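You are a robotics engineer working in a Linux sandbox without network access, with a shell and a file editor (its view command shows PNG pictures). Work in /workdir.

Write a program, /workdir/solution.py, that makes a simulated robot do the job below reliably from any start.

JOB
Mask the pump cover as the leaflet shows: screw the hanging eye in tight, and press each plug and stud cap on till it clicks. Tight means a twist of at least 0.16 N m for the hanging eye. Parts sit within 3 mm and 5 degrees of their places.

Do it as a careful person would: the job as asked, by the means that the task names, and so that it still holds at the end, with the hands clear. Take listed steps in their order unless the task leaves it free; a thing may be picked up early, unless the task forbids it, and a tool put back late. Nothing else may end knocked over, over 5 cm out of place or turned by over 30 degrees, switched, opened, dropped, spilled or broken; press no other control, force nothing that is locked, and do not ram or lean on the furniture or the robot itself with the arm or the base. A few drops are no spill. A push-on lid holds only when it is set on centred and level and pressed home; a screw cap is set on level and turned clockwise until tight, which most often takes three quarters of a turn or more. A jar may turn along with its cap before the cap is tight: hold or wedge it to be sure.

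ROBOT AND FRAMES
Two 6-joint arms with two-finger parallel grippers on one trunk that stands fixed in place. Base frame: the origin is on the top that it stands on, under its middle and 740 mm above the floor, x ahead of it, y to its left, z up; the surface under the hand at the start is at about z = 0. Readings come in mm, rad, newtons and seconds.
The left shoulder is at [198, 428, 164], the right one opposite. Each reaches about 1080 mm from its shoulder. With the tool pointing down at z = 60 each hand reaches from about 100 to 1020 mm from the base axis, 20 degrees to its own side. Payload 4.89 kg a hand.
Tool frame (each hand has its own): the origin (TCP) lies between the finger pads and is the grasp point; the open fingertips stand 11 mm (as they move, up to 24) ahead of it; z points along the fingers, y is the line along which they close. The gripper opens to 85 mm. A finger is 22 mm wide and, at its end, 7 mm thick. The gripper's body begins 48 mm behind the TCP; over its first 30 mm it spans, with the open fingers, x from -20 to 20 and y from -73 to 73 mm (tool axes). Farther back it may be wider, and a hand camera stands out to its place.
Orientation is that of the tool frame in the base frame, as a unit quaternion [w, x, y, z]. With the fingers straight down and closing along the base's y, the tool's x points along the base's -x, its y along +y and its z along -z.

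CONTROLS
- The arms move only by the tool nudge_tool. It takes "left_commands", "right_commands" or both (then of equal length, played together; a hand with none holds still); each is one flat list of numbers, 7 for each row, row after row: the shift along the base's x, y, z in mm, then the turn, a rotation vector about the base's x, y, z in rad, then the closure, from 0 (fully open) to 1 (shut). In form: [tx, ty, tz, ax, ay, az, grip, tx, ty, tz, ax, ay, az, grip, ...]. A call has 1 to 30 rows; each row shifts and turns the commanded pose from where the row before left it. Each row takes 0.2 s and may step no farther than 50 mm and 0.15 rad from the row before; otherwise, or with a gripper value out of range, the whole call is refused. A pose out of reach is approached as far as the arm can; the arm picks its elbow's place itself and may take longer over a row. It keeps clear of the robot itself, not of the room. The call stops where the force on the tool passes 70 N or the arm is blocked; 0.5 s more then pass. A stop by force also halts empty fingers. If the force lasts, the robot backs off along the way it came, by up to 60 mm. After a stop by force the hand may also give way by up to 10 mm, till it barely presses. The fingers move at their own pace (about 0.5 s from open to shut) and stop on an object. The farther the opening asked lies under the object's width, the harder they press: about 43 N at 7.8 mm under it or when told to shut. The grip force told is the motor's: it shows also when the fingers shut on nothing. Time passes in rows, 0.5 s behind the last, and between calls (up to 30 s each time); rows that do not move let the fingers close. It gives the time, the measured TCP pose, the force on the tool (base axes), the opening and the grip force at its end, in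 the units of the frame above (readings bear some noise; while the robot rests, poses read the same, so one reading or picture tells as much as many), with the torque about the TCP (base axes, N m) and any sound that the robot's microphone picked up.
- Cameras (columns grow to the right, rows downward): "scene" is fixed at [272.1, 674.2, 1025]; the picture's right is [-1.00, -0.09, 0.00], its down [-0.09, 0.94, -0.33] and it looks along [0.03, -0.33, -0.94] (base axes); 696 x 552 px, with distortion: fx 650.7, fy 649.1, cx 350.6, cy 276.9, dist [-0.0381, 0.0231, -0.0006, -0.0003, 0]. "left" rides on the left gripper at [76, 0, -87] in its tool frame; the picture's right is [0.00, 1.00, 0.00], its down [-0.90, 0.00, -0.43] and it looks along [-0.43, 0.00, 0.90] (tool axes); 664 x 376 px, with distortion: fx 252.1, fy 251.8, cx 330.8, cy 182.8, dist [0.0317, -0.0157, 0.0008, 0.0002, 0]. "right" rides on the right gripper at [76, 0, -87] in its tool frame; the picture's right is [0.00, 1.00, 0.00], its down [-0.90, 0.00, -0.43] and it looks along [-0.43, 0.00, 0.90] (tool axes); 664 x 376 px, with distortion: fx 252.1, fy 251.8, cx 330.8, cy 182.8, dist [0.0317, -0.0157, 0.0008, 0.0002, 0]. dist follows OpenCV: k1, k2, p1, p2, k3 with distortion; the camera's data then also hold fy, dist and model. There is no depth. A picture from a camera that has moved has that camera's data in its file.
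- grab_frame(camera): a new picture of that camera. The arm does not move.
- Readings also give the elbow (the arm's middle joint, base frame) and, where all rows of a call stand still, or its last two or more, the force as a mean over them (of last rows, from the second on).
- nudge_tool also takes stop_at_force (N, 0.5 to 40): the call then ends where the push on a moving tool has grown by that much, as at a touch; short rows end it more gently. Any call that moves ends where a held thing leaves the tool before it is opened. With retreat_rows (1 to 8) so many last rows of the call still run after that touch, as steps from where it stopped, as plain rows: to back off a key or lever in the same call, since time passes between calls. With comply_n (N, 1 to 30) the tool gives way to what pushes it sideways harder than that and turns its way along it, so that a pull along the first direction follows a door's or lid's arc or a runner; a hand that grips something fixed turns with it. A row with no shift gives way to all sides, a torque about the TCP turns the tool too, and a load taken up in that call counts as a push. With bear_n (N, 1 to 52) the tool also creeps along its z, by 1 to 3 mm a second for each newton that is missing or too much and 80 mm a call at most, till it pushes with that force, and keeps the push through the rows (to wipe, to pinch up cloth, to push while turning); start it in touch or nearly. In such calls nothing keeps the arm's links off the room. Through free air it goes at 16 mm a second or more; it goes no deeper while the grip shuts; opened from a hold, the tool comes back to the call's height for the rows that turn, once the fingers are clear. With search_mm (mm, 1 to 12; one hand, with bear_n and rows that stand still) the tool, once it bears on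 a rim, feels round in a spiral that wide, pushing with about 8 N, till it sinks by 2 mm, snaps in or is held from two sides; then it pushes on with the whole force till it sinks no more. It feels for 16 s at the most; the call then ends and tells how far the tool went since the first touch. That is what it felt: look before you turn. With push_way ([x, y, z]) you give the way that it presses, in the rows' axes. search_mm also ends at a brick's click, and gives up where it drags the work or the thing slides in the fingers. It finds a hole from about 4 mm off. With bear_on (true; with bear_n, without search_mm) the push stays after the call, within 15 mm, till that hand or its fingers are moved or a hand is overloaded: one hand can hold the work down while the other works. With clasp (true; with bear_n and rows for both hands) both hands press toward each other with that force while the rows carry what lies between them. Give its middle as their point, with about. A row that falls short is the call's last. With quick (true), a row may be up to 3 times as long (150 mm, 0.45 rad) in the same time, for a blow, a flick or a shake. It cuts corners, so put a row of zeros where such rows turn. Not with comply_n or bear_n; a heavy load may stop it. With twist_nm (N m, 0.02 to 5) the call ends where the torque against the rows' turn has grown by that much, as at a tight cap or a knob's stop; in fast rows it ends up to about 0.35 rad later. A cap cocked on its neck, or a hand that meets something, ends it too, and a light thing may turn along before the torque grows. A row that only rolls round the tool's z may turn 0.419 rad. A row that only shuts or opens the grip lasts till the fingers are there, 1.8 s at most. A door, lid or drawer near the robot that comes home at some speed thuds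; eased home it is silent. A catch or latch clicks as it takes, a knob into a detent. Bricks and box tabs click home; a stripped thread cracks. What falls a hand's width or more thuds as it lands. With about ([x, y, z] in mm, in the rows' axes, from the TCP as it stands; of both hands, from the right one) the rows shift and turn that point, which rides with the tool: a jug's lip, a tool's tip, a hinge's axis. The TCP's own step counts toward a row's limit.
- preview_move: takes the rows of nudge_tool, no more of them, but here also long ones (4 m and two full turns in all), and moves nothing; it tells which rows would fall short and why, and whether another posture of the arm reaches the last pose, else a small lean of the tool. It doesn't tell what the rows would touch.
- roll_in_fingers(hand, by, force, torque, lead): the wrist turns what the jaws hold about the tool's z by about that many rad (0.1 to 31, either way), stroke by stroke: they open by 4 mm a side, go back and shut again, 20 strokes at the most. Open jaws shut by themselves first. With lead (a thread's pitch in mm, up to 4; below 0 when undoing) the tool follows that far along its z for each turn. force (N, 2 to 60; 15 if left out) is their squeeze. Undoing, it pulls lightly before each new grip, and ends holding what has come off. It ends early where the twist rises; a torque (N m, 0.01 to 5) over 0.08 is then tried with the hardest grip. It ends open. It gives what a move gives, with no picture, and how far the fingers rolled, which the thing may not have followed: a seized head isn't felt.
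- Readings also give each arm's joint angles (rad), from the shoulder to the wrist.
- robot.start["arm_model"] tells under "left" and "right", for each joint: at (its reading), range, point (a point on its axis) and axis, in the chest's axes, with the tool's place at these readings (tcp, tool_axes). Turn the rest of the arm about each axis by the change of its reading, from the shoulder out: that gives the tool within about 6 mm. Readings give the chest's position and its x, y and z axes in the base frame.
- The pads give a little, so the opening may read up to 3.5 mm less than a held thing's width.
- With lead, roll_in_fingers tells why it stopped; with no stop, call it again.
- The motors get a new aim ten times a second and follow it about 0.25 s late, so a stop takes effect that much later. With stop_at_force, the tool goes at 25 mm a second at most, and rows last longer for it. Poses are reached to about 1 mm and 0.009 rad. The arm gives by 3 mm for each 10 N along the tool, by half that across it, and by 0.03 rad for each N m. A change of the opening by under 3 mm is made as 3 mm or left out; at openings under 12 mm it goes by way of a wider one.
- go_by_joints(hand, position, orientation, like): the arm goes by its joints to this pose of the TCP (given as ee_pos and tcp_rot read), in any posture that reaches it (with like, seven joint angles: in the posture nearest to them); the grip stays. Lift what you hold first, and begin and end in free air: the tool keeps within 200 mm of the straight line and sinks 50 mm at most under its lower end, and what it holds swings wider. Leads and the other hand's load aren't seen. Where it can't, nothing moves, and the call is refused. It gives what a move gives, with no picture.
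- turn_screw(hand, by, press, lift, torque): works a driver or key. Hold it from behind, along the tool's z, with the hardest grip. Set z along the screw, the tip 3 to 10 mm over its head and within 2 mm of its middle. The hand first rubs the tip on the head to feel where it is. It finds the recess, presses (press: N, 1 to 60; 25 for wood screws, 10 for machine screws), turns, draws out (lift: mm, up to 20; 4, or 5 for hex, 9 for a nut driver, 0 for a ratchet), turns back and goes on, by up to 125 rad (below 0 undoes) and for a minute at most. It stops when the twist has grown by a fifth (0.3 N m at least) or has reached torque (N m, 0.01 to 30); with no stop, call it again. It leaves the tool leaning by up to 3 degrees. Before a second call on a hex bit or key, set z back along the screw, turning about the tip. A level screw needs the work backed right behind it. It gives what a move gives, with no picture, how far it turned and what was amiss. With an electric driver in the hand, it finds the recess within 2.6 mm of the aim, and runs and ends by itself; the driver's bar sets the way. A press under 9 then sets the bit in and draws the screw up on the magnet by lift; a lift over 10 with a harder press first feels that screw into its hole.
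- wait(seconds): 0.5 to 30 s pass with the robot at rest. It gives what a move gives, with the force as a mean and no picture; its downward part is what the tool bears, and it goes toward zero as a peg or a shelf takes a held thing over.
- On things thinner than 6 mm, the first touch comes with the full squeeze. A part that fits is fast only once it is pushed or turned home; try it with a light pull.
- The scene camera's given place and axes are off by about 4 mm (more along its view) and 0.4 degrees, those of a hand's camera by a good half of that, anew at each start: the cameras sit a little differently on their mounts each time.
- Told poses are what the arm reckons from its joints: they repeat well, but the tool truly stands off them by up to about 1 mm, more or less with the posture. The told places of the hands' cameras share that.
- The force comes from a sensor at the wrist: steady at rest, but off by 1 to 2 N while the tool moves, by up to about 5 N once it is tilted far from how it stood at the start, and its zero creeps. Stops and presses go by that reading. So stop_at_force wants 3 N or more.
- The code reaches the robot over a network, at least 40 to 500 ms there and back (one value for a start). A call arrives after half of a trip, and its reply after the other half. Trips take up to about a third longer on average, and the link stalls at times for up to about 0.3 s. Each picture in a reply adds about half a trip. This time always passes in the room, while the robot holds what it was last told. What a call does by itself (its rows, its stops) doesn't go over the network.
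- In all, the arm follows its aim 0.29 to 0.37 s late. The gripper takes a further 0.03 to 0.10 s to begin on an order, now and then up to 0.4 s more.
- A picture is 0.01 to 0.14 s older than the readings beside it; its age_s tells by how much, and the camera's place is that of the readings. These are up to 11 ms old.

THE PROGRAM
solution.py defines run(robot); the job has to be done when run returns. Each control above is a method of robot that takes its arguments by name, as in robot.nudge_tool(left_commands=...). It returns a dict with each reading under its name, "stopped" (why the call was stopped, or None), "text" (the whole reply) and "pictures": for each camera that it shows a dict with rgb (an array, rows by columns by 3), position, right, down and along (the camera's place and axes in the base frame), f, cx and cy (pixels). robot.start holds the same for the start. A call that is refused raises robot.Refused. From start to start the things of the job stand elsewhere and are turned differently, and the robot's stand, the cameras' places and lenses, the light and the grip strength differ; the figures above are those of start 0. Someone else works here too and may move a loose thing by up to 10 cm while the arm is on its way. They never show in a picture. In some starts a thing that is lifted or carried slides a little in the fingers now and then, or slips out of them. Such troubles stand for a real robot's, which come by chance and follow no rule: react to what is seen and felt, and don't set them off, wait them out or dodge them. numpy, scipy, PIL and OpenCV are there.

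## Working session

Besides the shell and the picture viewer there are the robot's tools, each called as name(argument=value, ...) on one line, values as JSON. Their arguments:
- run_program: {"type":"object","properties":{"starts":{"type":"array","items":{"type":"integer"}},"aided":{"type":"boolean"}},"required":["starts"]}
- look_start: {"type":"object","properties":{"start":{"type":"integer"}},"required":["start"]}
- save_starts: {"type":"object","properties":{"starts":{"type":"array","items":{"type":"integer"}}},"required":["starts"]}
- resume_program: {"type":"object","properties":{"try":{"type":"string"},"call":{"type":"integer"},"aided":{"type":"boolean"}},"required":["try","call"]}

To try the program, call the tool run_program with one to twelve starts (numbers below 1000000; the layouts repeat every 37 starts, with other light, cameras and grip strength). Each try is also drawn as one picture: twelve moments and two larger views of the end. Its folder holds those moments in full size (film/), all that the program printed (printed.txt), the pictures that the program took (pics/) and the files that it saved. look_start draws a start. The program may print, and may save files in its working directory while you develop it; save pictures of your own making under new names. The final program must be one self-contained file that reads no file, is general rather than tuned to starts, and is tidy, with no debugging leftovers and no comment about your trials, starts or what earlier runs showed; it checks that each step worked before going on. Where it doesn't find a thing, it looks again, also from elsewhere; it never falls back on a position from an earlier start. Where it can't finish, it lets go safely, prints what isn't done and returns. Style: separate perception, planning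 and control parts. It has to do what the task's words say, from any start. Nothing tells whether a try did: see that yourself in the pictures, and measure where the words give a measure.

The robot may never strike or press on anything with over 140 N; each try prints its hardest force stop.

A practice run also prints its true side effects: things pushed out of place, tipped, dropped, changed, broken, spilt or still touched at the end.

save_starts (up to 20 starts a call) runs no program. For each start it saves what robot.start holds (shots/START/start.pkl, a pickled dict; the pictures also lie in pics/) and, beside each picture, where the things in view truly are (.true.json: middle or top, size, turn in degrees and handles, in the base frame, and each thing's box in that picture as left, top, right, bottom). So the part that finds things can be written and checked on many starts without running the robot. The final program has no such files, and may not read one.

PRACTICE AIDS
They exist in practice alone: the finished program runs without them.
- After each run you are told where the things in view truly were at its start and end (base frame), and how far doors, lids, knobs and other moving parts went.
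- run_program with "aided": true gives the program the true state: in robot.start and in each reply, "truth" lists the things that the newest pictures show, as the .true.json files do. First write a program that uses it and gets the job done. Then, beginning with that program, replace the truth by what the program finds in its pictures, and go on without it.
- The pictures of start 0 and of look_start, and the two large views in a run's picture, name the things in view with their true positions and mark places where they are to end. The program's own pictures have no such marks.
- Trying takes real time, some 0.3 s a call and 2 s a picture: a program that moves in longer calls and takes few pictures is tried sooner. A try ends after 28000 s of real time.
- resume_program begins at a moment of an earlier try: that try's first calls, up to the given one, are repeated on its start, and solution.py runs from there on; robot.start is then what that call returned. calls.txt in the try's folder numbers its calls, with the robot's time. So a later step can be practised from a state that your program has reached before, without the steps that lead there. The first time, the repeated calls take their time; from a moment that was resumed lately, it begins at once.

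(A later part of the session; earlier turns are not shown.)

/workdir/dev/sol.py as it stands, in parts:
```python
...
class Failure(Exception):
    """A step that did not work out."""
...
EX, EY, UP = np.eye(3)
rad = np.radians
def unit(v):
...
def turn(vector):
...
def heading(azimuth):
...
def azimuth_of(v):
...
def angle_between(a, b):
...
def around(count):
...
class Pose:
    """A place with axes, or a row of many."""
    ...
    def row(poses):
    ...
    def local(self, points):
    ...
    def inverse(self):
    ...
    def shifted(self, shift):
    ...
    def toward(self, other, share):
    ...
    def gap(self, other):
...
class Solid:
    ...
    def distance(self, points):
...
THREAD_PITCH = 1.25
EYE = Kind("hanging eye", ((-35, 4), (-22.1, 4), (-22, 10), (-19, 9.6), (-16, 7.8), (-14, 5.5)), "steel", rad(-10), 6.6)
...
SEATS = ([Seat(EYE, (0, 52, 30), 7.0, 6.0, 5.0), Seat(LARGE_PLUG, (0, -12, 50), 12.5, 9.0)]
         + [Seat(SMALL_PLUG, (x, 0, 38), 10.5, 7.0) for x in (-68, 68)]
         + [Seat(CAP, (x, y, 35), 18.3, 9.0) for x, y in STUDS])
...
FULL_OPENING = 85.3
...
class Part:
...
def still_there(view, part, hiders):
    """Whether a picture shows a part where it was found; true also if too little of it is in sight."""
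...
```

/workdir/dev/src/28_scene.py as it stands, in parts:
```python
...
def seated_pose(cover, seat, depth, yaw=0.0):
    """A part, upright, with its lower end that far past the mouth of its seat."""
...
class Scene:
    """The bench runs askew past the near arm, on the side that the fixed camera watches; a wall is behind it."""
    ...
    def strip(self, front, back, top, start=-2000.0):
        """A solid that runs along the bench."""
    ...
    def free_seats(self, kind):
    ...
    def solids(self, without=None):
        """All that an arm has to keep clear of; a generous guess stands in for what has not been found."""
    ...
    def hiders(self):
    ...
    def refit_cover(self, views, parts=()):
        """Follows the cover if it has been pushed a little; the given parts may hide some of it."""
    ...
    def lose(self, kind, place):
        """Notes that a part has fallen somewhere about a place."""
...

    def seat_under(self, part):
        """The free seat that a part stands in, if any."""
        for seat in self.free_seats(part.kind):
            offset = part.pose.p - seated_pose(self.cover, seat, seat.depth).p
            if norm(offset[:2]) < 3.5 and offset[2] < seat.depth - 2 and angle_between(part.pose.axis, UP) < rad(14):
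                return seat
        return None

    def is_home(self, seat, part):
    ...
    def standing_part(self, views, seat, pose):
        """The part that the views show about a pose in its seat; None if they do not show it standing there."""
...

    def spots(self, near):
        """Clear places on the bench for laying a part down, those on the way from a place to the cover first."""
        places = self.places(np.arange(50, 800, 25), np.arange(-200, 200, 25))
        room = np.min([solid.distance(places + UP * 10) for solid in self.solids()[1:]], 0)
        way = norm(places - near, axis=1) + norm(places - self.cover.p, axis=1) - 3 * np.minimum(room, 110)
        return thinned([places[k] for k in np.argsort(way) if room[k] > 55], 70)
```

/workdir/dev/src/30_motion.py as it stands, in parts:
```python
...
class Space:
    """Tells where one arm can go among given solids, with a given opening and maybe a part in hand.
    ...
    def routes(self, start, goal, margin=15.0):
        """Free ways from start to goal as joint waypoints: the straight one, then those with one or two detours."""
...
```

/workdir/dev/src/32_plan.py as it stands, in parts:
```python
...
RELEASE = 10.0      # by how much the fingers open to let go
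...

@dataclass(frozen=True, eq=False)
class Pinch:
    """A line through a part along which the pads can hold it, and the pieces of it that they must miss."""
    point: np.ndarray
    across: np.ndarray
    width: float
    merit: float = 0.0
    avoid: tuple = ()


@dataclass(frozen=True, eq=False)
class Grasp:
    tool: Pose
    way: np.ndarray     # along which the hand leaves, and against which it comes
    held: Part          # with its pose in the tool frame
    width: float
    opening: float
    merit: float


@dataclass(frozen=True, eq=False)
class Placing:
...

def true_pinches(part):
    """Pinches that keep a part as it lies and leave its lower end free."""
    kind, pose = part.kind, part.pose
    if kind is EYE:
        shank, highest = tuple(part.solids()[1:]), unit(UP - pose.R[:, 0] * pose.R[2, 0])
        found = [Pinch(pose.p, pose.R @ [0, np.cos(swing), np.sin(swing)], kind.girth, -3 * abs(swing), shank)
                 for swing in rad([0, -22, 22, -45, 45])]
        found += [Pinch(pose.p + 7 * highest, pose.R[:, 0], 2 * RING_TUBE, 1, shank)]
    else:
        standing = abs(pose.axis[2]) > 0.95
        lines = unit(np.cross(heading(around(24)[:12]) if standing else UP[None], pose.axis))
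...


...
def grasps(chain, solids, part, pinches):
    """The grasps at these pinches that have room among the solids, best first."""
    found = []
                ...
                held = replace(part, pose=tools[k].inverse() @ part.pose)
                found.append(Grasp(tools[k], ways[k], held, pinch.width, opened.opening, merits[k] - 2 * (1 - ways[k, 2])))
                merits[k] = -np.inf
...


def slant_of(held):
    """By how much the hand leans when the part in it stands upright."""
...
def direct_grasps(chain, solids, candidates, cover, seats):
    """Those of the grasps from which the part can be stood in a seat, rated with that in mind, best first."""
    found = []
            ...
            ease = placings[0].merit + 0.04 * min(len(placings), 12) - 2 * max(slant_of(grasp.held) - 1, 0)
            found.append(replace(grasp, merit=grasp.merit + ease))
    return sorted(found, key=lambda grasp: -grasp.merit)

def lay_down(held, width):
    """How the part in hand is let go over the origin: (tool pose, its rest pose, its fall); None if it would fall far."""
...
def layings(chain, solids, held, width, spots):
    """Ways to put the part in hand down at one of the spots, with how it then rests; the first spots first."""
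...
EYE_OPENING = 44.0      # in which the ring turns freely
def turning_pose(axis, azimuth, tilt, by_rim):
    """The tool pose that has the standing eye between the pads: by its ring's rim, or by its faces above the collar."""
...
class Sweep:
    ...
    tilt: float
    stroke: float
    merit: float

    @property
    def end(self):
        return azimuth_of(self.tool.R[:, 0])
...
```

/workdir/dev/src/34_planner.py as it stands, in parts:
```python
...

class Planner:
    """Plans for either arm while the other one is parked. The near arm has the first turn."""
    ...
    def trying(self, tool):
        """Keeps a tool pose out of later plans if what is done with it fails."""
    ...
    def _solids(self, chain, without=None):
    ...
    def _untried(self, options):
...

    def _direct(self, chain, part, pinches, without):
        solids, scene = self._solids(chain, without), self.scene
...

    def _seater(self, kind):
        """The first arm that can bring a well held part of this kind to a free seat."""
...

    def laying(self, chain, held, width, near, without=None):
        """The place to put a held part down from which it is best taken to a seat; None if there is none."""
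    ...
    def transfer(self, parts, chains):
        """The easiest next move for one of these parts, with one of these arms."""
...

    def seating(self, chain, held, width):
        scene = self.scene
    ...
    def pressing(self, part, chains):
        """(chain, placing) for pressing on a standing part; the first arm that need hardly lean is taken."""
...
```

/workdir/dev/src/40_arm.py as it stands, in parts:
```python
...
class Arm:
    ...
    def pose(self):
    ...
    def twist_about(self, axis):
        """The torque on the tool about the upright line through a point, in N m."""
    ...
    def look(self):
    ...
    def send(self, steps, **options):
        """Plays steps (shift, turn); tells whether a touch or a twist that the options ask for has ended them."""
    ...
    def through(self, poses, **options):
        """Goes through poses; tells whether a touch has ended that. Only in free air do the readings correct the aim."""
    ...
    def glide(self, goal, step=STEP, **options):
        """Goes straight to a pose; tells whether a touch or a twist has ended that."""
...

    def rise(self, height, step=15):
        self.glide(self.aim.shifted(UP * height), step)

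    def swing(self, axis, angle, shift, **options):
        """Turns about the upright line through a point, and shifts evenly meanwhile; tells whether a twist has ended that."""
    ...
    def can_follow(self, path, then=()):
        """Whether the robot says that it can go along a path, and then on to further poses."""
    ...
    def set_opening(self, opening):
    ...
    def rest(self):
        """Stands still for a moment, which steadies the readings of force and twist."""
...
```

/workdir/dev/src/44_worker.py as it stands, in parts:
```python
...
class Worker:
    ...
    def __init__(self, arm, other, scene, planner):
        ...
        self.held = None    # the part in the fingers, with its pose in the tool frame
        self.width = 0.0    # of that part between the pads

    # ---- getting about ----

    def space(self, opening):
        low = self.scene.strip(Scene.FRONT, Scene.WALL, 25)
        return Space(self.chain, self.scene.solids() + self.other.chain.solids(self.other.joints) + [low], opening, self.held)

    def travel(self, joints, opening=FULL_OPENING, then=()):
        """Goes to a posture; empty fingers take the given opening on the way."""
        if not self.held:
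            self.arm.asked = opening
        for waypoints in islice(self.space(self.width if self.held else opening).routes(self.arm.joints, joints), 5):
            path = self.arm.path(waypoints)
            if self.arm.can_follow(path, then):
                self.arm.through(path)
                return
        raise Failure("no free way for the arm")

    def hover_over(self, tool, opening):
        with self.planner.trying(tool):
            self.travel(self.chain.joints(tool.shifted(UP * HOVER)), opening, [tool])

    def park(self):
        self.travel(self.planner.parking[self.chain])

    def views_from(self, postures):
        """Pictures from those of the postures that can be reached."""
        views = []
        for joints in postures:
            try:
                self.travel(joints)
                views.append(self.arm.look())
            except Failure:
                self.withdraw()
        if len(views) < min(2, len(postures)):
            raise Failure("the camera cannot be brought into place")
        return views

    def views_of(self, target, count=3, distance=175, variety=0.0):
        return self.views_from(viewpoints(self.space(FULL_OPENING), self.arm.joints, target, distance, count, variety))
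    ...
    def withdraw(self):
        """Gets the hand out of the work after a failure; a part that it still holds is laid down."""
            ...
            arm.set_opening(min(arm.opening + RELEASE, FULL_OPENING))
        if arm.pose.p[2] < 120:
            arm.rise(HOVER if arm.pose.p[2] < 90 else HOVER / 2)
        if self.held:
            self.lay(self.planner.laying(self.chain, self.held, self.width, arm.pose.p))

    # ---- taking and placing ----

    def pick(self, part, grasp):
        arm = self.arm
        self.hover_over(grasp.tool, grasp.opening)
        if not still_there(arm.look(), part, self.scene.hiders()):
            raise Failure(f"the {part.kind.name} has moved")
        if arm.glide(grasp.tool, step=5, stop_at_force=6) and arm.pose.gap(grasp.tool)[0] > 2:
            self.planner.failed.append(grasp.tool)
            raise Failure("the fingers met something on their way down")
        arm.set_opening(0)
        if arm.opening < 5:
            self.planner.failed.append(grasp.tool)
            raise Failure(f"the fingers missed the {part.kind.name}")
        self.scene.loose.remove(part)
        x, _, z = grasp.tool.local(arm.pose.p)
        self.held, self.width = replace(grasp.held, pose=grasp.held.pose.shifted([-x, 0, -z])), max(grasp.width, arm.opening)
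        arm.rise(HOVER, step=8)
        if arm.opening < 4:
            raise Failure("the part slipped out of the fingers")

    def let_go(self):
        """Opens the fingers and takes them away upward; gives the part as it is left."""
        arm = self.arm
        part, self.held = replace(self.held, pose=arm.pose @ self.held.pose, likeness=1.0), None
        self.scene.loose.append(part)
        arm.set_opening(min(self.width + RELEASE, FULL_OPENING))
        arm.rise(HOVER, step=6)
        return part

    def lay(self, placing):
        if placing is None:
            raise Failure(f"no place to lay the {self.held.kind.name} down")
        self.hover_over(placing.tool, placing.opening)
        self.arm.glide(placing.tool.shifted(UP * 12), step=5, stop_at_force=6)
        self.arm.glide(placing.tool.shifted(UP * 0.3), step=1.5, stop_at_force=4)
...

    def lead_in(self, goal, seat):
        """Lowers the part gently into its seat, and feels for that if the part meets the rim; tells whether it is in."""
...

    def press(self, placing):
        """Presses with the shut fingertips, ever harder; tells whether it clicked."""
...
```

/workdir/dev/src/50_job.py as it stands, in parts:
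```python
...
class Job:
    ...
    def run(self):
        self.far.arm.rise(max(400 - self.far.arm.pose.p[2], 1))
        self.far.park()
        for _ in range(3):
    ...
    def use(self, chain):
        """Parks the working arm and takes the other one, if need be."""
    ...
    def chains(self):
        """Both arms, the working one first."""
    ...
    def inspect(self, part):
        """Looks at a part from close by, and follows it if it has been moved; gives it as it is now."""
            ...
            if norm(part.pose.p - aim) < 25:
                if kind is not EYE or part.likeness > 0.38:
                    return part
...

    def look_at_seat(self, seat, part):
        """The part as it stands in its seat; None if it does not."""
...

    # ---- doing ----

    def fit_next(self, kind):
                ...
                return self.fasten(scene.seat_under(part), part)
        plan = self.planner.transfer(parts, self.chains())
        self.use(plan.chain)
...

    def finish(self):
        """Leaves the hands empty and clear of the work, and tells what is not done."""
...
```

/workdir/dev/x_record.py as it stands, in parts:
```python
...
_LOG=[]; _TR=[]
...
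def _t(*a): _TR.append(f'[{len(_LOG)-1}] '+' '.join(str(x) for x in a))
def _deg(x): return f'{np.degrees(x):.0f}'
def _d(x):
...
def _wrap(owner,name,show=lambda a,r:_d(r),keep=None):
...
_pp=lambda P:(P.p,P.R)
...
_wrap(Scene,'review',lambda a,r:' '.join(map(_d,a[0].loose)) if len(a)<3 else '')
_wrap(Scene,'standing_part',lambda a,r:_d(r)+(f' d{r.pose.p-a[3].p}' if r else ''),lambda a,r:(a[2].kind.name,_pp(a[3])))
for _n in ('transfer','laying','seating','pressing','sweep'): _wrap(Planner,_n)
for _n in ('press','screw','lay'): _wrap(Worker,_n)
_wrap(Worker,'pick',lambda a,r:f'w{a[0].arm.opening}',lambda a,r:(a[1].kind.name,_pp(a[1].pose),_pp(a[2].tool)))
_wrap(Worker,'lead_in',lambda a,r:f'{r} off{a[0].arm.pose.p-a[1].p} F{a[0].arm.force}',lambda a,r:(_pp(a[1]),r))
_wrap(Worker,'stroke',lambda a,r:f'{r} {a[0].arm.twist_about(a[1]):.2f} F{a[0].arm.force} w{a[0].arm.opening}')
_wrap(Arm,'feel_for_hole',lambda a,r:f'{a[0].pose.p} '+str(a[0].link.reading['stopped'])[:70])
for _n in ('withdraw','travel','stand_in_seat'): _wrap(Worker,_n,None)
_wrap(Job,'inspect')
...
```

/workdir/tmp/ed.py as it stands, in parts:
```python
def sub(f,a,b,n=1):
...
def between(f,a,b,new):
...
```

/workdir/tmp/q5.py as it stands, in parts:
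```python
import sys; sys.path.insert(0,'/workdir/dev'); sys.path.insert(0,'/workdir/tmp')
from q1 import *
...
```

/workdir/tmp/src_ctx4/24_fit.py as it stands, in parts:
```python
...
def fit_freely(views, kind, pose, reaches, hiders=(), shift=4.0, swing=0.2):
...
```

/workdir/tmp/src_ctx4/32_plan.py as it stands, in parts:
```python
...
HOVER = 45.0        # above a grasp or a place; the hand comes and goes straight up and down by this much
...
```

```bash
cd /workdir && cp -r dev/src tmp/src_ctx6 && cat > tmp/e1.py <<'E'
import sys; sys.path.insert(0,'/workdir/tmp')
from ed import *
# ---- plan data ----
between('32_plan.py','@dataclass(frozen=True, eq=False)\nclass Grasp:','def true_pinches','''@dataclass(frozen=True, eq=False)
class Grasp:
    tool: Pose
    opening: float
    merit: float
    way: np.ndarray         # along which the hand leaves, and against which it comes
    held: Part              # with its pose in the tool frame
    width: float
    direct: bool = False    # whether the part can go to its seat without being laid down and taken anew


@dataclass(frozen=True, eq=False)
class Placing:
    tool: Pose
    opening: float
    merit: float
    seat: Seat = None
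    way = UP


''')
sub('32_plan.py','Grasp(tools[k], ways[k], held, pinch.width, opened.opening, merits[k] - 2 * (1 - ways[k, 2]))','Grasp(tools[k], opened.opening, merits[k] - 2 * (1 - ways[k, 2]), ways[k], held, pinch.width)')
sub('32_plan.py','replace(grasp, merit=grasp.merit + ease)','replace(grasp, merit=grasp.merit + ease, direct=True)')
sub('32_plan.py','''    stroke: float
    merit: float

''','''    stroke: float
    merit: float
    opening, way = EYE_OPENING, UP

''')
between('34_planner.py','@dataclass(frozen=True, eq=False)\nclass Transfer:','class Planner:','')
between('34_planner.py','    def laying(','    def seating(','''    def laying(self, chain, held, width, near):
        """The place to put a held part down from which it is best taken to a seat; None if there is none."""
        seater, rated = self._seater(held.kind), []
        spots = sorted(self.scene.spots(near), key=lambda spot: norm((spot - seater.shoulder)[:2]) < 340)
        for placing, part in islice(layings(chain, self._solids(chain), held, width, spots), 48):
            if self._untried([placing]):
                onward = self._direct(seater, part, true_pinches(part)[:2])
                rated.append(replace(placing, merit=placing.merit + (onward[0].merit if onward else -20)))
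            if sum(placing.merit > 0 for placing in rated) == 6:
                break
        return max(rated, key=lambda placing: placing.merit, default=None)

    def _best_grasp(self, chain, part, pinches):
        """With pinches given, a grasp from which the part can be laid down; else a direct one. None if there is none."""
        if pinches:
            found = (grasp for grasp in self._grasps(chain, part, pinches(part)) if lay_down(grasp.held, grasp.width))
        else:
            found = self._direct(chain, part, true_pinches(part))
        return next(iter(found), None)

    def taking(self, parts, chains):
        """(chain, part, grasp) for the easiest next move of one of these parts, with one of these arms."""
        near, far = self.chains
        for chain, pinches in ((self._seater(parts[0].kind), None), (near, true_pinches), (far, None), (far, true_pinches),
                               (near, makeshift_pinches), (far, makeshift_pinches)):
            found = [(chain, part, grasp) for part in parts if chain in chains and (grasp := self._best_grasp(chain, part, pinches))]
            if found:
                return max(found, key=lambda plan: plan[2].merit)
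        raise Failure(f"no way to take the {parts[0].kind.name}")

''')
between('34_planner.py','    def _direct(self','    def _seater','''    def _grasps(self, chain, part, pinches):
        return self._untried(grasps(chain, self._solids(chain, part), part, pinches))

    def _direct(self, chain, part, pinches):
        seats = self.scene.free_seats(part.kind)
        return direct_grasps(chain, self._solids(chain, part), self._grasps(chain, part, pinches), self.scene.cover, seats)

''')
# ---- arm ----
sub('40_arm.py','''    def rise(self, height, step=15):
        self.glide(self.aim.shifted(UP * height), step)

    def swing(self, axis, angle, shift, **options):''','''    def swing(self, axis, angle, shift=np.zeros(3), **options):''')
# ---- worker ----
between('44_worker.py','        self.width = 0.0 ','    def views_of','''        self.width = 0.0    # of that part between the pads
        self.grasp = None   # with which it was taken

    # ---- getting about ----

    def space(self, opening):
        low = self.scene.strip(Scene.FRONT, Scene.WALL, 25)
        return Space(self.chain, self.scene.solids() + self.other.chain.solids(self.other.joints) + [low], opening, self.held)

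    def travel(self, joints, opening=FULL_OPENING, then=()):
        """Goes to a posture, if there is a way, and tells that. Empty fingers take the given opening meanwhile."""
        if not self.held:
            self.arm.asked = opening
        for waypoints in islice(self.space(self.width if self.held else opening).routes(self.arm.joints, joints), 5):
            path = self.arm.path(waypoints)
            if self.arm.can_follow(path, then):
                self.arm.through(path)
                return True
        return False

    def hover_over(self, plan):
        """Brings the hand over the tool pose of a move that plan gives; asks for other moves till there is a way to one."""
        for _ in range(8):
            move = plan()
            hover = move.tool.shifted(move.way * HOVER)
            with self.planner.trying(move.tool):
                if self.travel(self.chain.joints(hover), move.opening, [move.tool, hover]):
                    return move
            self.planner.failed.append(move.tool)
        raise Failure("no free way for the arm")

    def back_off(self, way=UP, distance=HOVER):
        """Takes the hand out of the work along a way or, if the arm cannot follow that, up toward where there is most room."""
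        arm = self.arm
        ends = Pose.row([arm.aim.shifted(distance * line) for line in unit(UP + 0.8 * heading(around(8)))])
        room = self.space(arm.opening).room(self.chain.joints(ends))
        for end in [arm.aim.shifted(distance * way)] + [ends[k] for k in np.argsort(-room)]:
            if arm.can_follow([arm.aim.toward(end, share) for share in (1 / 3, 2 / 3, 1)]):
                arm.glide(end, step=8)
                return
        raise Failure("the hand cannot get away")

    def park(self):
        if not self.travel(self.planner.parking[self.chain]):
            raise Failure("no free way to park the arm")

    def views_from(self, postures):
        """Pictures from those of the postures that can be reached."""
        views = []
        for joints in postures:
            try:
                views += [self.arm.look()] if self.travel(joints) else []
            except Failure:
                self.withdraw()
        if len(views) < min(2, len(postures)):
            raise Failure("the camera cannot be brought into place")
        return views

''')
between('44_worker.py','        if arm.pose.p[2] < 120:','    def lead_in','''        if arm.pose.p[2] < 120:
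            self.back_off(UP, HOVER if arm.pose.p[2] < 90 else HOVER / 2)
        if self.held:
            self.lay()

    # ---- taking and placing ----

    def pick(self, part):
        """Takes a part up; tells whether it can go straight to its seat as it is held."""
        arm = self.arm
        grasp = self.hover_over(lambda: self.planner.taking([part], [self.chain])[2])
        if not still_there(arm.look(), part, self.scene.hiders()):
            raise Failure(f"the {part.kind.name} has moved")
        with self.planner.trying(grasp.tool):
            if arm.glide(grasp.tool, step=5, stop_at_force=6) and arm.pose.gap(grasp.tool)[0] > 2:
                raise Failure("the fingers met something on their way down")
            arm.set_opening(0)
            if arm.opening < 5:
                raise Failure(f"the fingers missed the {part.kind.name}")
        self.scene.loose.remove(part)
        x, _, z = grasp.tool.local(arm.pose.p)
        self.held = replace(grasp.held, pose=grasp.held.pose.shifted([-x, 0, -z]))
        self.width, self.grasp = max(grasp.width, arm.opening), grasp
        self.back_off(grasp.way)
        if arm.opening < 4:
            raise Failure("the part slipped out of the fingers")
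        return grasp.direct

    def let_go(self, way=UP):
        """Opens the fingers and takes them away; gives the part as it is left."""
        arm = self.arm
        part, self.held = replace(self.held, pose=arm.pose @ self.held.pose, likeness=1.0), None
        self.scene.loose.append(part)
        arm.set_opening(min(self.width + RELEASE, FULL_OPENING))
        self.back_off(way)
        return part

    def lay(self):
        """Lays the part in hand on the bench; if there is no better place, then back where it was."""
        self.planner.failed.append(self.grasp.tool)
        placing = self.hover_over(lambda: self.planner.laying(self.chain, self.held, self.width, self.arm.pose.p) or self.grasp)
        self.arm.glide(placing.tool.shifted(placing.way * 12), step=5, stop_at_force=6)
        self.arm.glide(placing.tool.shifted(placing.way * 0.3), step=1.5, stop_at_force=4)
        self.let_go(placing.way)

    def stand_in_seat(self):
        """Stands the part in hand in a free seat and lets go; gives (seat, part)."""
        arm, scene = self.arm, self.scene
        placing = self.hover_over(lambda: self.planner.seating(self.chain, self.held, self.width))
        seat, on_cover = placing.seat, scene.cover.inverse() @ placing.tool
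        scene.refit_cover([arm.look()], [replace(self.held, pose=arm.pose @ self.held.pose)])
        goal = scene.cover @ on_cover
        if arm.glide(goal.shifted(UP * (seat.entry + 5)), step=4, stop_at_force=6) or not self.lead_in(goal, seat):
            self.planner.failed.append(placing.tool)
            raise Failure(f"the {seat.kind.name} does not go into its seat")
        return seat, self.let_go()

''')
between('44_worker.py','    def press(',None,'''    def press(self, part):
        """Presses on a standing part with the shut fingertips, ever harder, till it clicks."""
        arm, clicks = self.arm, self.arm.link.clicks
        tool = self.hover_over(lambda: self.planner.pressing(part, [self.chain])[1]).tool
        with self.planner.trying(tool):
            arm.glide(tool.shifted(UP * 9), step=5, stop_at_force=6)
            arm.rest()
            idle = arm.force[2]
            if not arm.glide(tool.shifted(-4 * UP), step=0.8, stop_at_force=4):
                raise Failure("the fingertips found nothing to press")
            while arm.link.clicks == clicks:
                if arm.force[2] - idle > self.MOST_PUSH or arm.pose.p[2] < tool.p[2] - 8:
                    raise Failure(f"the {part.kind.name} did not click")
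                arm.send([(0, 0, -0.8, 0, 0, 0)] * 3)

    def screw(self, eye):
        """Turns the eye stroke by stroke till it is tight; gives the azimuth of its ring's axis."""
        arm, axis, ring = self.arm, eye.pose.p, azimuth_of(eye.pose.R[:, 0])
        sweep = self.hover_over(lambda: self.planner.sweep(eye, [self.chain])[1])
        with self.planner.trying(sweep.tool):
            for count in range(int(7 * 2 * np.pi / sweep.stroke)):
                start = sweep.end + (ring + np.pi / 2 - sweep.end - 0.05) % sweep.stroke + 0.05
                tool = turning_pose(axis, start, sweep.tilt, by_rim=abs(np.cos(start - ring)) > 0.7)
                over = tool.shifted(UP * HOVER * (count == 0))
                back = (start - azimuth_of(arm.aim.R[:, 0]) + 0.5) % (2 * np.pi) - 0.5
                arm.swing(axis, back, over.p - axis - turn(UP * back) @ (arm.aim.p - axis))
                if arm.glide(tool, step=3, stop_at_force=6) if count == 0 else arm.through([tool]):
                    raise Failure("the fingers met something on their way to the eye")
                tight, pull = self.stroke(axis, start - sweep.end, sweep.end)
                ring += azimuth_of(arm.pose.R[:, 0]) - start
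                axis = axis + np.clip(0.05 * pull, -0.7, 0.7)
                if tight:
                    return ring
            raise Failure("the eye does not get tight")

    def stroke(self, axis, angle, end):
        """Grips the eye, turns it clockwise to the azimuth end, in small steps once it resists, and lets go.

        Gives whether it is tight, and the force with which it pulled on the hand.
        """
        arm = self.arm

        def twist():
            arm.rest()
            return arm.twist_about(axis)

        idle = twist()
        arm.set_opening(0)
        if arm.opening < 4:
            raise Failure("the eye is not in its seat")
        arm.swing(axis, -0.05)
        snug = twist() - idle > 0.1 or arm.swing(axis, 0.05 - angle, -UP * THREAD_PITCH * angle / (2 * np.pi), twist_nm=0.1)
        borne = twist() - idle
        while (snug or borne > 0.1) and borne < self.TIGHT and np.sin(azimuth_of(arm.pose.R[:, 0]) - end) > -0.1:
            arm.swing(axis, -np.clip(0.7 * (self.TIGHT - borne), 0.02, 0.1))
            borne = twist() - idle
        force = arm.force
        arm.set_opening(EYE_OPENING)
        relief = borne + idle - twist()     # unlike the reading itself, this does not change with the hand's turn
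        return borne >= self.TIGHT and relief > self.TIGHT - 0.04, force - arm.force


''')
# ---- job ----
sub('50_job.py','''        self.far.arm.rise(max(400 - self.far.arm.pose.p[2], 1))
''','''        self.far.arm.glide(self.far.arm.aim.shifted(UP * max(400 - self.far.arm.pose.p[2], 0)), step=15)
''')
sub('50_job.py','part.likeness > 0.38','part.likeness + part.support > 0.75')
between('50_job.py','    def look_at_seat','    # ---- doing','''    def look_at_seat(self, seat, pose):
        """The part as it stands in its seat, where it is thought to have this pose; None if it does not."""
        views = self.worker.views_of(pose.p, 3 if seat.kind is EYE else 2)
        self.scene.refit_cover(views)
        return self.scene.standing_part(views, seat, pose)

    def check_all(self):
        """Looks whether every part is still home, in doubt from close by; those that are not count as loose again."""
        scene = self.scene
        views = self.worker.views_of(scene.cover.p + 40 * UP, 4, 230)
        scene.refit_cover(views)
        for seat, part in list(scene.fitted.items()):
            if not (scene.is_home(seat, scene.standing_part(views, seat, part.pose)) or scene.is_home(seat, self.look_at_seat(seat, part.pose))):
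                scene.loose.append(scene.fitted.pop(seat))
        return True

''')
between('50_job.py','        plan = self.planner.transfer(parts','    def finish','''        chain, part, _ = self.planner.taking(parts, self.chains())
        self.use(chain)
        part = self.inspect(part)
        if scene.seat_under(part):
            return False
        if self.worker.pick(part):
            return self.fasten(*self.worker.stand_in_seat())
        self.worker.lay()
        return False

    def fasten(self, seat, part):
        """Screws or presses home a part that stands in its seat."""
        scene = self.scene
        seen = self.look_at_seat(seat, scene.pose_in(seat, seat.depth, azimuth_of(part.pose.R[:, 0])))
        scene.loose.remove(part)
        if seen is None or scene.seat_under(seen) is not seat:
            scene.lose(seat.kind, part.pose.p)
            raise Failure(f"the {seat.kind.name} does not stand in its seat")
        part = replace(seen, pose=scene.pose_in(seat, seat.depth, azimuth_of(seen.pose.R[:, 0])))
        scene.loose.append(part)
        if seat.kind is EYE:
            self.use(self.planner.sweep(part, self.chains())[0])
            home = scene.pose_in(seat, seat.depth + seat.travel, self.worker.screw(part))
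            scene.loose[scene.loose.index(part)] = part = replace(part, pose=home)
            self.worker.back_off()
            if not scene.is_home(seat, self.look_at_seat(seat, home)):
                raise Failure("the eye is tight, but not down on its boss")
            scene.note_fitted(seat, part)
        else:
            self.use(self.planner.pressing(part, self.chains())[0])
            self.worker.press(part)
            scene.note_fitted(seat, part)
            self.worker.back_off()
        return True

''')
sub('28_scene.py','rad(6)\n','rad(12)\n')
sub('28_scene.py','''    def seat_under(self''','''    def pose_in(self, seat, depth, azimuth):
        return seated_pose(self.cover, seat, depth, azimuth - azimuth_of(self.cover.R[:, 0]))

    def note_fitted(self, seat, part):
        """Takes a part off the loose ones; with the eye go all other guesses at it."""
        self.loose = [other for other in self.loose if other is not part and other.kind is not EYE]
        self.fitted[seat] = replace(part, pose=self.pose_in(seat, seat.depth + seat.travel, azimuth_of(part.pose.R[:, 0])))

    def seat_under(self''')
E
python3 tmp/e1.py && grep -n "rise(\|Transfer\|transfer" dev/src/*.py dev/*.py tmp/q*.py | cut -c1-160
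```

```text
dev/sol.py:1475:class Transfer:
dev/sol.py:1539:    def _direct_transfer(self, chain, parts):
dev/sol.py:1540:        found = [Transfer(chain, part, grasp, True) for part in parts for grasp in self._direct(chain, part, true_pinches(part), part)]
dev/sol.py:1544:        found = [Transfer(chain, part, grasp, False) for part in parts
dev/sol.py:1549:    def transfer(self, parts, chains):
dev/sol.py:1554:            plan = chain in chains and (self._relay(chain, parts, pinches) if pinches else self._direct_transfer(chain, parts))
dev/sol.py:1689:    def rise(self, height, step=15):
dev/sol.py:1797:            arm.rise(HOVER if arm.pose.p[2] < 90 else HOVER / 2)
dev/sol.py:1818:        arm.rise(HOVER, step=8)
dev/sol.py:1828:        arm.rise(HOVER, step=6)
dev/sol.py:1884:        arm.rise(HOVER)
dev/sol.py:1907:                arm.rise(HOVER)
dev/sol.py:1944:        self.far.arm.rise(max(400 - self.far.arm.pose.p[2], 1))
dev/sol.py:2059:        plan = self.planner.transfer(parts, self.chains())
dev/sol.py:2064:        plan = self.planner.transfer([part], [plan.chain])
dev/x_record.py:19:    if isinstance(x,Transfer): return f'{x.chain.side} {"direct" if x.direct else "relay"} {x.part.kind.colour}{x.part.pose.p} tilt{_deg(np.a
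dev/x_record.py:47:for _n in ('transfer','laying','seating','pressing','sweep'): _wrap(Planner,_n)
tmp/q5.py:11:    try: plan=pl.transfer([part],chains); r='d' if plan.direct else 'r'
```

```bash
cd /workdir && cat > tmp/e2.py <<'E'
import sys; sys.path.insert(0,'/workdir/tmp')
from ed import *
between('44_worker.py','            while arm.link.clicks == clicks:','    def stroke(','''            while arm.link.clicks == clicks and arm.force[2] - idle < self.MOST_PUSH and arm.pose.p[2] > tool.p[2] - 8:
                arm.send([(0, 0, -0.8, 0, 0, 0)] * 3)
            self.back_off()
            if arm.link.clicks == clicks:
                raise Failure(f"the {part.kind.name} did not click")

    def screw(self, eye):
        """Turns the standing eye stroke by stroke till it is tight."""
        arm, axis, ring = self.arm, eye.pose.p, azimuth_of(eye.pose.R[:, 0])
        sweep = self.hover_over(lambda: self.planner.sweep(eye, [self.chain])[1])
        with self.planner.trying(sweep.tool):
            for count in range(int(7 * 2 * np.pi / sweep.stroke)):
                start = sweep.end + (ring + np.pi / 2 - sweep.end - 0.05) % sweep.stroke + 0.05
                tool = turning_pose(axis, start, sweep.tilt, by_rim=abs(np.cos(start - ring)) > 0.7)
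                ready = tool if count else tool.shifted(UP * HOVER)
                back = (start - azimuth_of(arm.aim.R[:, 0]) + 0.5) % (2 * np.pi) - 0.5
                arm.swing(axis, back, ready.p - axis - turn(UP * back) @ (arm.aim.p - axis))
                arm.through([ready])
                if ready is not tool and arm.glide(tool, step=3, stop_at_force=6):
                    raise Failure("the fingers met something on their way to the eye")
                tight, pull = self.stroke(axis, start - sweep.end, sweep.end)
                if tight:
                    self.back_off()
                    return
                ring += azimuth_of(arm.pose.R[:, 0]) - start
                axis = axis + np.clip(0.05 * pull, -0.7, 0.7)
            raise Failure("the eye does not get tight")

''')
between('50_job.py','    def look_at_seat','    # ---- doing','''    def look_at_seat(self, seat):
        """The part as it stands in its seat; None if it does not."""
        views = self.worker.views_of(seated_pose(self.scene.cover, seat, seat.depth).p, 3 if seat.kind is EYE else 2)
        self.scene.refit_cover(views)
        return self.scene.standing_part(views, seat)

    def check_all(self):
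        """Looks whether every part is still home, in doubt from close by; those that are not count as loose again."""
        scene = self.scene
        views = self.worker.views_of(scene.cover.p + 40 * UP, 4, 230)
        scene.refit_cover(views)
        for seat in list(scene.fitted):
            if not (scene.is_home(seat, scene.standing_part(views, seat)) or scene.is_home(seat, self.look_at_seat(seat))):
                scene.loose.append(scene.fitted.pop(seat))
        return True

''')
between('50_job.py','        seen = self.look_at_seat','    def finish','''        seen = self.look_at_seat(seat)
        scene.loose.remove(part)
        if seen is None:
            scene.lose(seat.kind, part.pose.p)
            raise Failure(f"the {seat.kind.name} does not stand in its seat")
        part = scene.aligned(seat, seen, seat.depth)
        scene.loose.append(part)
        if seat.kind is EYE:
            self.use(self.planner.sweep(part, self.chains())[0])
            self.worker.screw(part)
            seen = self.look_at_seat(seat)
            if not scene.is_home(seat, seen):
                raise Failure("the eye is not down on its boss")
        else:
            self.use(self.planner.pressing(part, self.chains())[0])
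            self.worker.press(part)
        scene.loose = [other for other in scene.loose if other is not part and other.kind is not EYE]
        scene.fitted[seat] = scene.aligned(seat, seen, seat.depth + seat.travel)
        return True

''')
between('28_scene.py','    def pose_in(self','    def spots(','''    def aligned(self, seat, part, depth):
        """A part that stands in a seat, set straight and that deep."""
        return replace(part, pose=seated_pose(self.cover, seat, depth, azimuth_of(self.cover.R.T @ part.pose.R[:, 0])))

    def seat_under(self, part, seats=None):
        """The one of the seats, or else of the free ones, that a part stands in; None if there is none."""
        for seat in seats or self.free_seats(part.kind):
            offset = part.pose.p - seated_pose(self.cover, seat, seat.depth).p
            if norm(offset[:2]) < 3.5 and offset[2] < seat.depth - 2 and angle_between(part.pose.axis, UP) < rad(14):
                return seat
        return None

    def is_home(self, seat, part):
        return part is not None and norm(part.pose.p - seated_pose(self.cover, seat, seat.depth + seat.travel).p) < 2.8

    def standing_part(self, views, seat):
        """The part that the views show standing in a seat; None if they show none."""
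        ways = product((seat.depth, seat.depth + seat.travel), around(12)[:6]) if seat.kind is EYE else [(seat.depth, 0)]
        starts = [seated_pose(self.cover, seat, *way) for way in ways]
        others = [solid for solid in self.hiders() if solid.distance(starts[0].p) > 0]
        fit = max((fit_freely(views, seat.kind, start, (4, 3, 2, 1.5), others, 2.0, 0.06) for start in starts), key=lambda fit: fit.support)
        part = Part(seat.kind, fit.pose, fit.support, 1.0)
        return part if fit.support > (0.33 if seat.kind is EYE else 0.45) and self.seat_under(part, [seat]) else None

''')
E
python3 tmp/e2.py; python3 - <<'E'
import re
p='/workdir/dev/x_record.py'; s=open(p).read()
i=s.index("    if isinstance(x,Transfer)"); j=s.index("\n",i)
s=s[:i]+'''    if isinstance(x,Grasp): return f'{"direct" if x.direct else "relay"} tilt{_deg(np.arccos(-x.tool.R[2,2].clip(-1,1))*np.sign(x.tool.R[2,0]))} slant{_deg(slant_of(x.held))} w{x.width:.0f}/{x.opening:.0f} m{x.merit:.1f}'+('' if x.way[2]>.999 else ' axial')'''+s[j:]
s=s.replace("'transfer'","'taking'")
i=s.index("_wrap(Scene,'standing_part'"); j=s.index("\n",i)
s=s[:i]+"_wrap(Scene,'standing_part',lambda a,r:_d(r)+(f' d{r.pose.p-seated_pose(a[0].cover,a[2],a[2].depth).p}' if r else ''),lambda a,r:(SEATS.index(a[2]),_pp(a[0].cover)))"+s[j:]
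s=s.replace("(a[1].kind.name,_pp(a[1].pose),_pp(a[2].tool))","(a[1].kind.name,_pp(a[1].pose),_pp(a[0].grasp.tool))")
s=s.replace("""_wrap(Worker,'stroke',lambda a,r:f'{r} {a[0].arm.twist_about(a[1]):.2f} F{a[0].arm.force} w{a[0].arm.opening}')""","""_wrap(Worker,'stroke',lambda a,r:f'{r[0]} pull{r[1]} '+' '.join(f"{x[2][a[0].arm.side+'_moment'][2]:.2f}" for x in _LOG[-4:]))""")
s=s.replace("for _n in ('withdraw','travel','stand_in_seat'): _wrap(Worker,_n,None)","""for _n in ('withdraw','hover_over','back_off','stand_in_seat'): _wrap(Worker,_n,None)
_travel=Worker.travel
def _tv(s,*a,**k):
    r=_travel(s,*a,**k)
    if not r: _t('no way',s.arm.side,s.chain.pose(a[0]).p)
    return r
Worker.travel=_tv""")
open(p,'w').write(s)
E
python3 dev/build.py x_record.py; python3 -c "import solution"; cat dev/src/24_fit.py; cat dev/data.py | head -30
```

```text
# ======================================================================================
# Perception: fitting a thing's outline to the edges in the pictures
# ======================================================================================

def image_normals(view, pose, points, tangents, outward):
    """Unit normals, in the picture, of an outline given in the thing's frame."""
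    pixels = view.project(pose(points))
    along, out = (view.project(pose(points + 0.2 * way)) - pixels for way in (tangents, outward))
    normals = unit(along[:, ::-1] * [1, -1])
    return normals * np.sign((normals * out).sum(1, keepdims=True))


def cover_outline(view, pose):
    """The cover's machined edges: points in its frame, and their normals in the picture."""
    spokes = [heading(around(int(14 + 1.5 * r))) for *_, r in COVER_CIRCLES]
    points = np.vstack([np.array(centre) + r * s for (*centre, r), s in zip(COVER_CIRCLES, spokes)])
    spokes = np.vstack(spokes)
    return points, image_normals(view, pose, points, np.cross(UP, spokes), spokes)


def hull_outline(view, pose, profile):
    """The silhouette of a convex turned shape, with a point for each mm."""
    rims = np.vstack([h * UP + r * heading(around(48)) for h, r in profile])
    pixels = view.project(pose(rims))
    hull = cv2.convexHull(pixels.astype(np.float32), returnPoints=False)[:, 0]
    hull = np.append(hull, hull[0])
    edges = np.diff(pixels[hull], axis=0)
    run = np.r_[0, np.cumsum(norm(edges, axis=1) + 1e-6)]
    marks = np.arange(0.5, run[-1] / view.scale(pose.p)) * view.scale(pose.p)
    points = np.column_stack([np.interp(marks, run, coordinate) for coordinate in rims[hull].T])
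    return points, unit(edges[np.searchsorted(run, marks) - 1][:, ::-1] * [1, -1])


def eye_outline(view, pose):
    """The silhouettes of ring, collar and stem, where they do not overlap."""
    camera = pose.local(view.camera.p)
    spokes = heading(around(72))[:, [2, 0, 1]]
    tangents = np.cross(EX, spokes)
    across = unit(np.cross(tangents, RING_RADIUS * spokes - camera))
    spokes, tangents, across = np.tile(spokes, (2, 1)), np.tile(tangents, (2, 1)), np.vstack([across, -across])
    ring = RING_RADIUS * spokes + RING_TUBE * across
    pieces = [(ring, image_normals(view, pose, ring, tangents, across)),
              hull_outline(view, pose, EYE.profile[2:]), hull_outline(view, pose, EYE.profile[:2])]
    points, normals = map(np.vstack, zip(*pieces))
    x, y, z = np.moveaxis(points[:, None] + unit(camera - points)[:, None] * np.arange(-36, 37, 1.5)[:, None], -1, 0)
    in_ring = np.hypot(np.hypot(y, z) - RING_RADIUS, x) < RING_TUBE - 0.3
    in_shank = np.hypot(x, y) < np.interp(z, *np.transpose(EYE.profile), left=0, right=0) - 0.3
    free = ~(in_ring | in_shank & (z > 0.3 - EYE.foot)).any(1)
    return points[free], normals[free]


def in_sight(view, points, solids):
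    """Which points are hidden neither by the fingers nor by the solids."""
    lines = points[:, None] + unit(view.camera.p - points)[:, None] * np.arange(2, 70, 3.0)[:, None]
    seen = view.shows(points)
    for solid in solids:
        if solid.distance(points).min(initial=np.inf) < 70:
            seen &= solid.distance(lines).min(1) > -0.5
    return seen


def trace(view, shade, pixels, normals, reach, signed):
    """How far along each normal the strongest edge lies, in pixels; not a number where there is none."""
    steps = np.arange(-reach - 2.5, reach + 2.51, 0.25)
    values = view.sample(view.shade(shade), pixels[:, None] + steps[:, None] * normals[:, None])
    fall, steps = np.nan_to_num(values[:, :-4] - values[:, 4:]), steps[2:-2]
    best = ((fall if signed else np.abs(fall)) * (np.abs(steps) <= reach) / (1 + (steps / reach) ** 2 / 2)).argmax(1)
    peak = fall[np.arange(len(fall)), best][:, None]
    weights = np.maximum(fall * np.sign(peak) - 0.5 * np.abs(peak), 0) * (np.abs(steps - steps[best, None]) <= 2)
    offsets = weights @ steps / (weights.sum(1) + 1e-9)
    strong = (peak if signed else np.abs(peak))[:, 0] > 0.12
    return np.where(strong & (np.abs(offsets) <= reach), offsets, np.nan)


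@dataclass
class Fit:
    pose: Pose
    support: float      # the share of the visible outline that lies on an edge
    seen: int           # how many points of the outline were visible


def fit_outline(views, outline, shade, pose, slack, reaches, hiders=(), frame=np.eye(3), mount=None, starts=None):
    """Moves a pose till its outline lies on the edges within reach (mm).

    slack is how far it may shift and turn along the frame's axes. A mount that is given is adjusted too;
    starts then tell where the thing seems to be in each view.
    """
    slack = np.r_[slack, Mount.SPREAD * (mount is not None)]
    free = np.flatnonzero(slack)
    state = np.r_[np.zeros(6), views[0].mount.step / Mount.SPREAD * (mount is not None)]

    def posed(x):
        step = x * slack
        return Pose(pose.p + frame @ step[:3], turn(frame @ step[3:6]) @ pose.R)

    def misses(x):
        at = posed(x)
        return np.concatenate([((view.project(at(points), view.told.stepped(x[6:] * slack[6:]) if mount else None)
                                 - targets) * normals).sum(1) for view, points, normals, targets in marks])

    for reach in reaches:
        marks, seen = [], 0
        for view, at in zip(views, starts or [posed(state)] * len(views)):
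            if not view.faces(at.p):
                continue
            points, normals = outline(view, at)
            pixels, visible = view.project(at(points)), in_sight(view, at(points), hiders(at) if callable(hiders) else hiders)
            offsets = trace(view, shade, pixels, normals, max(1.5, round(reach * view.scale(at.p))), shade.endswith("tint"))
            found = visible & np.isfinite(offsets)
            marks.append((view, points[found], normals[found], (pixels + offsets[:, None] * normals)[found]))
            seen += int(visible.sum())
        if not seen:
            return Fit(pose, 0.0, 0)
        miss = misses(state)
        slopes = np.column_stack([(misses(state + 1e-4 * np.eye(12)[k]) - miss) / 1e-4 for k in free])
        change = np.zeros(len(free))
        for width in np.geomspace(20 if starts else reach, max(reach / 4, 0.4), 6):
            weighted = slopes.T / (1 + ((miss + slopes @ change) / width) ** 2)
            change = -np.linalg.solve(weighted @ slopes + np.eye(len(free)), weighted @ miss + state[free])
        state[free] += change
        starts = None
        if mount:
            mount.step = state[6:] * slack[6:]
    support = np.exp(-0.5 * (misses(state) / 0.6) ** 2).sum() / seen
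    return Fit(posed(state), float(support), seen)


def fit_cover(views, pose, reaches, others=(), **calibration):
    def hiders(at):
        return [solid.moved(at) for solid in COVER_BOSSES + COVER_STUDS] + list(others)

    return fit_outline(views, cover_outline, "light", pose, [10, 10, 0.05, 0, 0, 0.1], reaches, hiders, **calibration)


def calibrate(views, pose, others):
    """Finds the cover and the true mount of the camera together, from views that differ well."""
    starts = []
    for view in views:
        rough = climb(shades_of([view], "light"), cover_pattern(4), pose, np.array([4, 4, 2, 0, 0, 0.01]), 4)[1]
        starts.append(fit_outline([view], cover_outline, "light", rough, [10, 10, 5, 0.02, 0.02, 0.1], (4, 3, 2)).pose)
    return fit_cover(views, at_bench(pose), (2, 2, 1.5, 1, 1), others, mount=views[0].mount, starts=starts)


def at_bench(pose):
    return Pose(at_height(pose.p, 0), pose.R)


def fit_part(views, kind, pose, slack, reaches, hiders=(), frame=np.eye(3)):
    if kind is EYE:
        return fit_outline(views, eye_outline, kind.colour, pose, slack, reaches, hiders, frame)
    return fit_outline(views, lambda view, at: hull_outline(view, at, kind.profile), f"{kind.colour} tint",
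                       pose, slack, reaches, hiders, frame)


def fit_freely(views, kind, pose, reaches, hiders=(), shift=4.0, swing=0.2):
    return fit_part(views, kind, pose, [shift] * 3 + [swing, swing, swing * (kind is EYE)], reaches, hiders, pose.R)


import pickle,glob,cv2,numpy as np,sys
sys.path.insert(0,'/workdir/dev')
import sol
from sol import *
np.set_printoptions(precision=2,suppress=True,linewidth=170)
def load(d):
    log=pickle.load(open(d+'/log.pkl','rb')); files=[f for f in sorted(glob.glob(d+'/pics/*.png'),key=lambda f:int(f.split('/')[-1].split('_')[0])) if '/000_' not in f]; k=0
    for n,a,r in log:
        for c,p in r['pictures'].items():
            if n=='start': f=f'{d}/pics/000_{c}.png'
            elif files: f=files[k]; k+=1
            p['rgb']=cv2.imread(f)[...,::-1].copy() if files else np.zeros((376,664,3),np.uint8)
    return log
def views_of(log):
    V=[]; m={'left':Mount(),'right':Mount()}
    for n,a,r in log:
        if 'left_ee_pos' in r: last=r
        if n=='grab_frame':
            s=a['camera']; P=Pose(np.array(last[s+'_ee_pos']),Rotation.from_quat(np.roll(last[s+'_tcp_rot'],-1)).as_matrix())
            v=View(r['pictures'][s],m[s],P,last[s+'_gripper_width']); v.truth=r.get('truth',[]); v.side=s; V.append(v)
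    return V
RUNS={int(d.split('start')[1]):d for d in sorted(glob.glob('/workdir/runs/01[6-9]_start*'))}
IDS=sorted(RUNS)
def data(i):
    log=load(RUNS[i]); V=views_of(log); T={}
    for v in V[:5][::-1]:
        for t in v.truth: T[(t['name'],tuple(t['centre']))]=t
    return log,V,list(T.values())
def named(T,n): return [t for t in T if t['name']==n]
def sheet(ims,cols,out='/workdir/tmp/a.png'):
```

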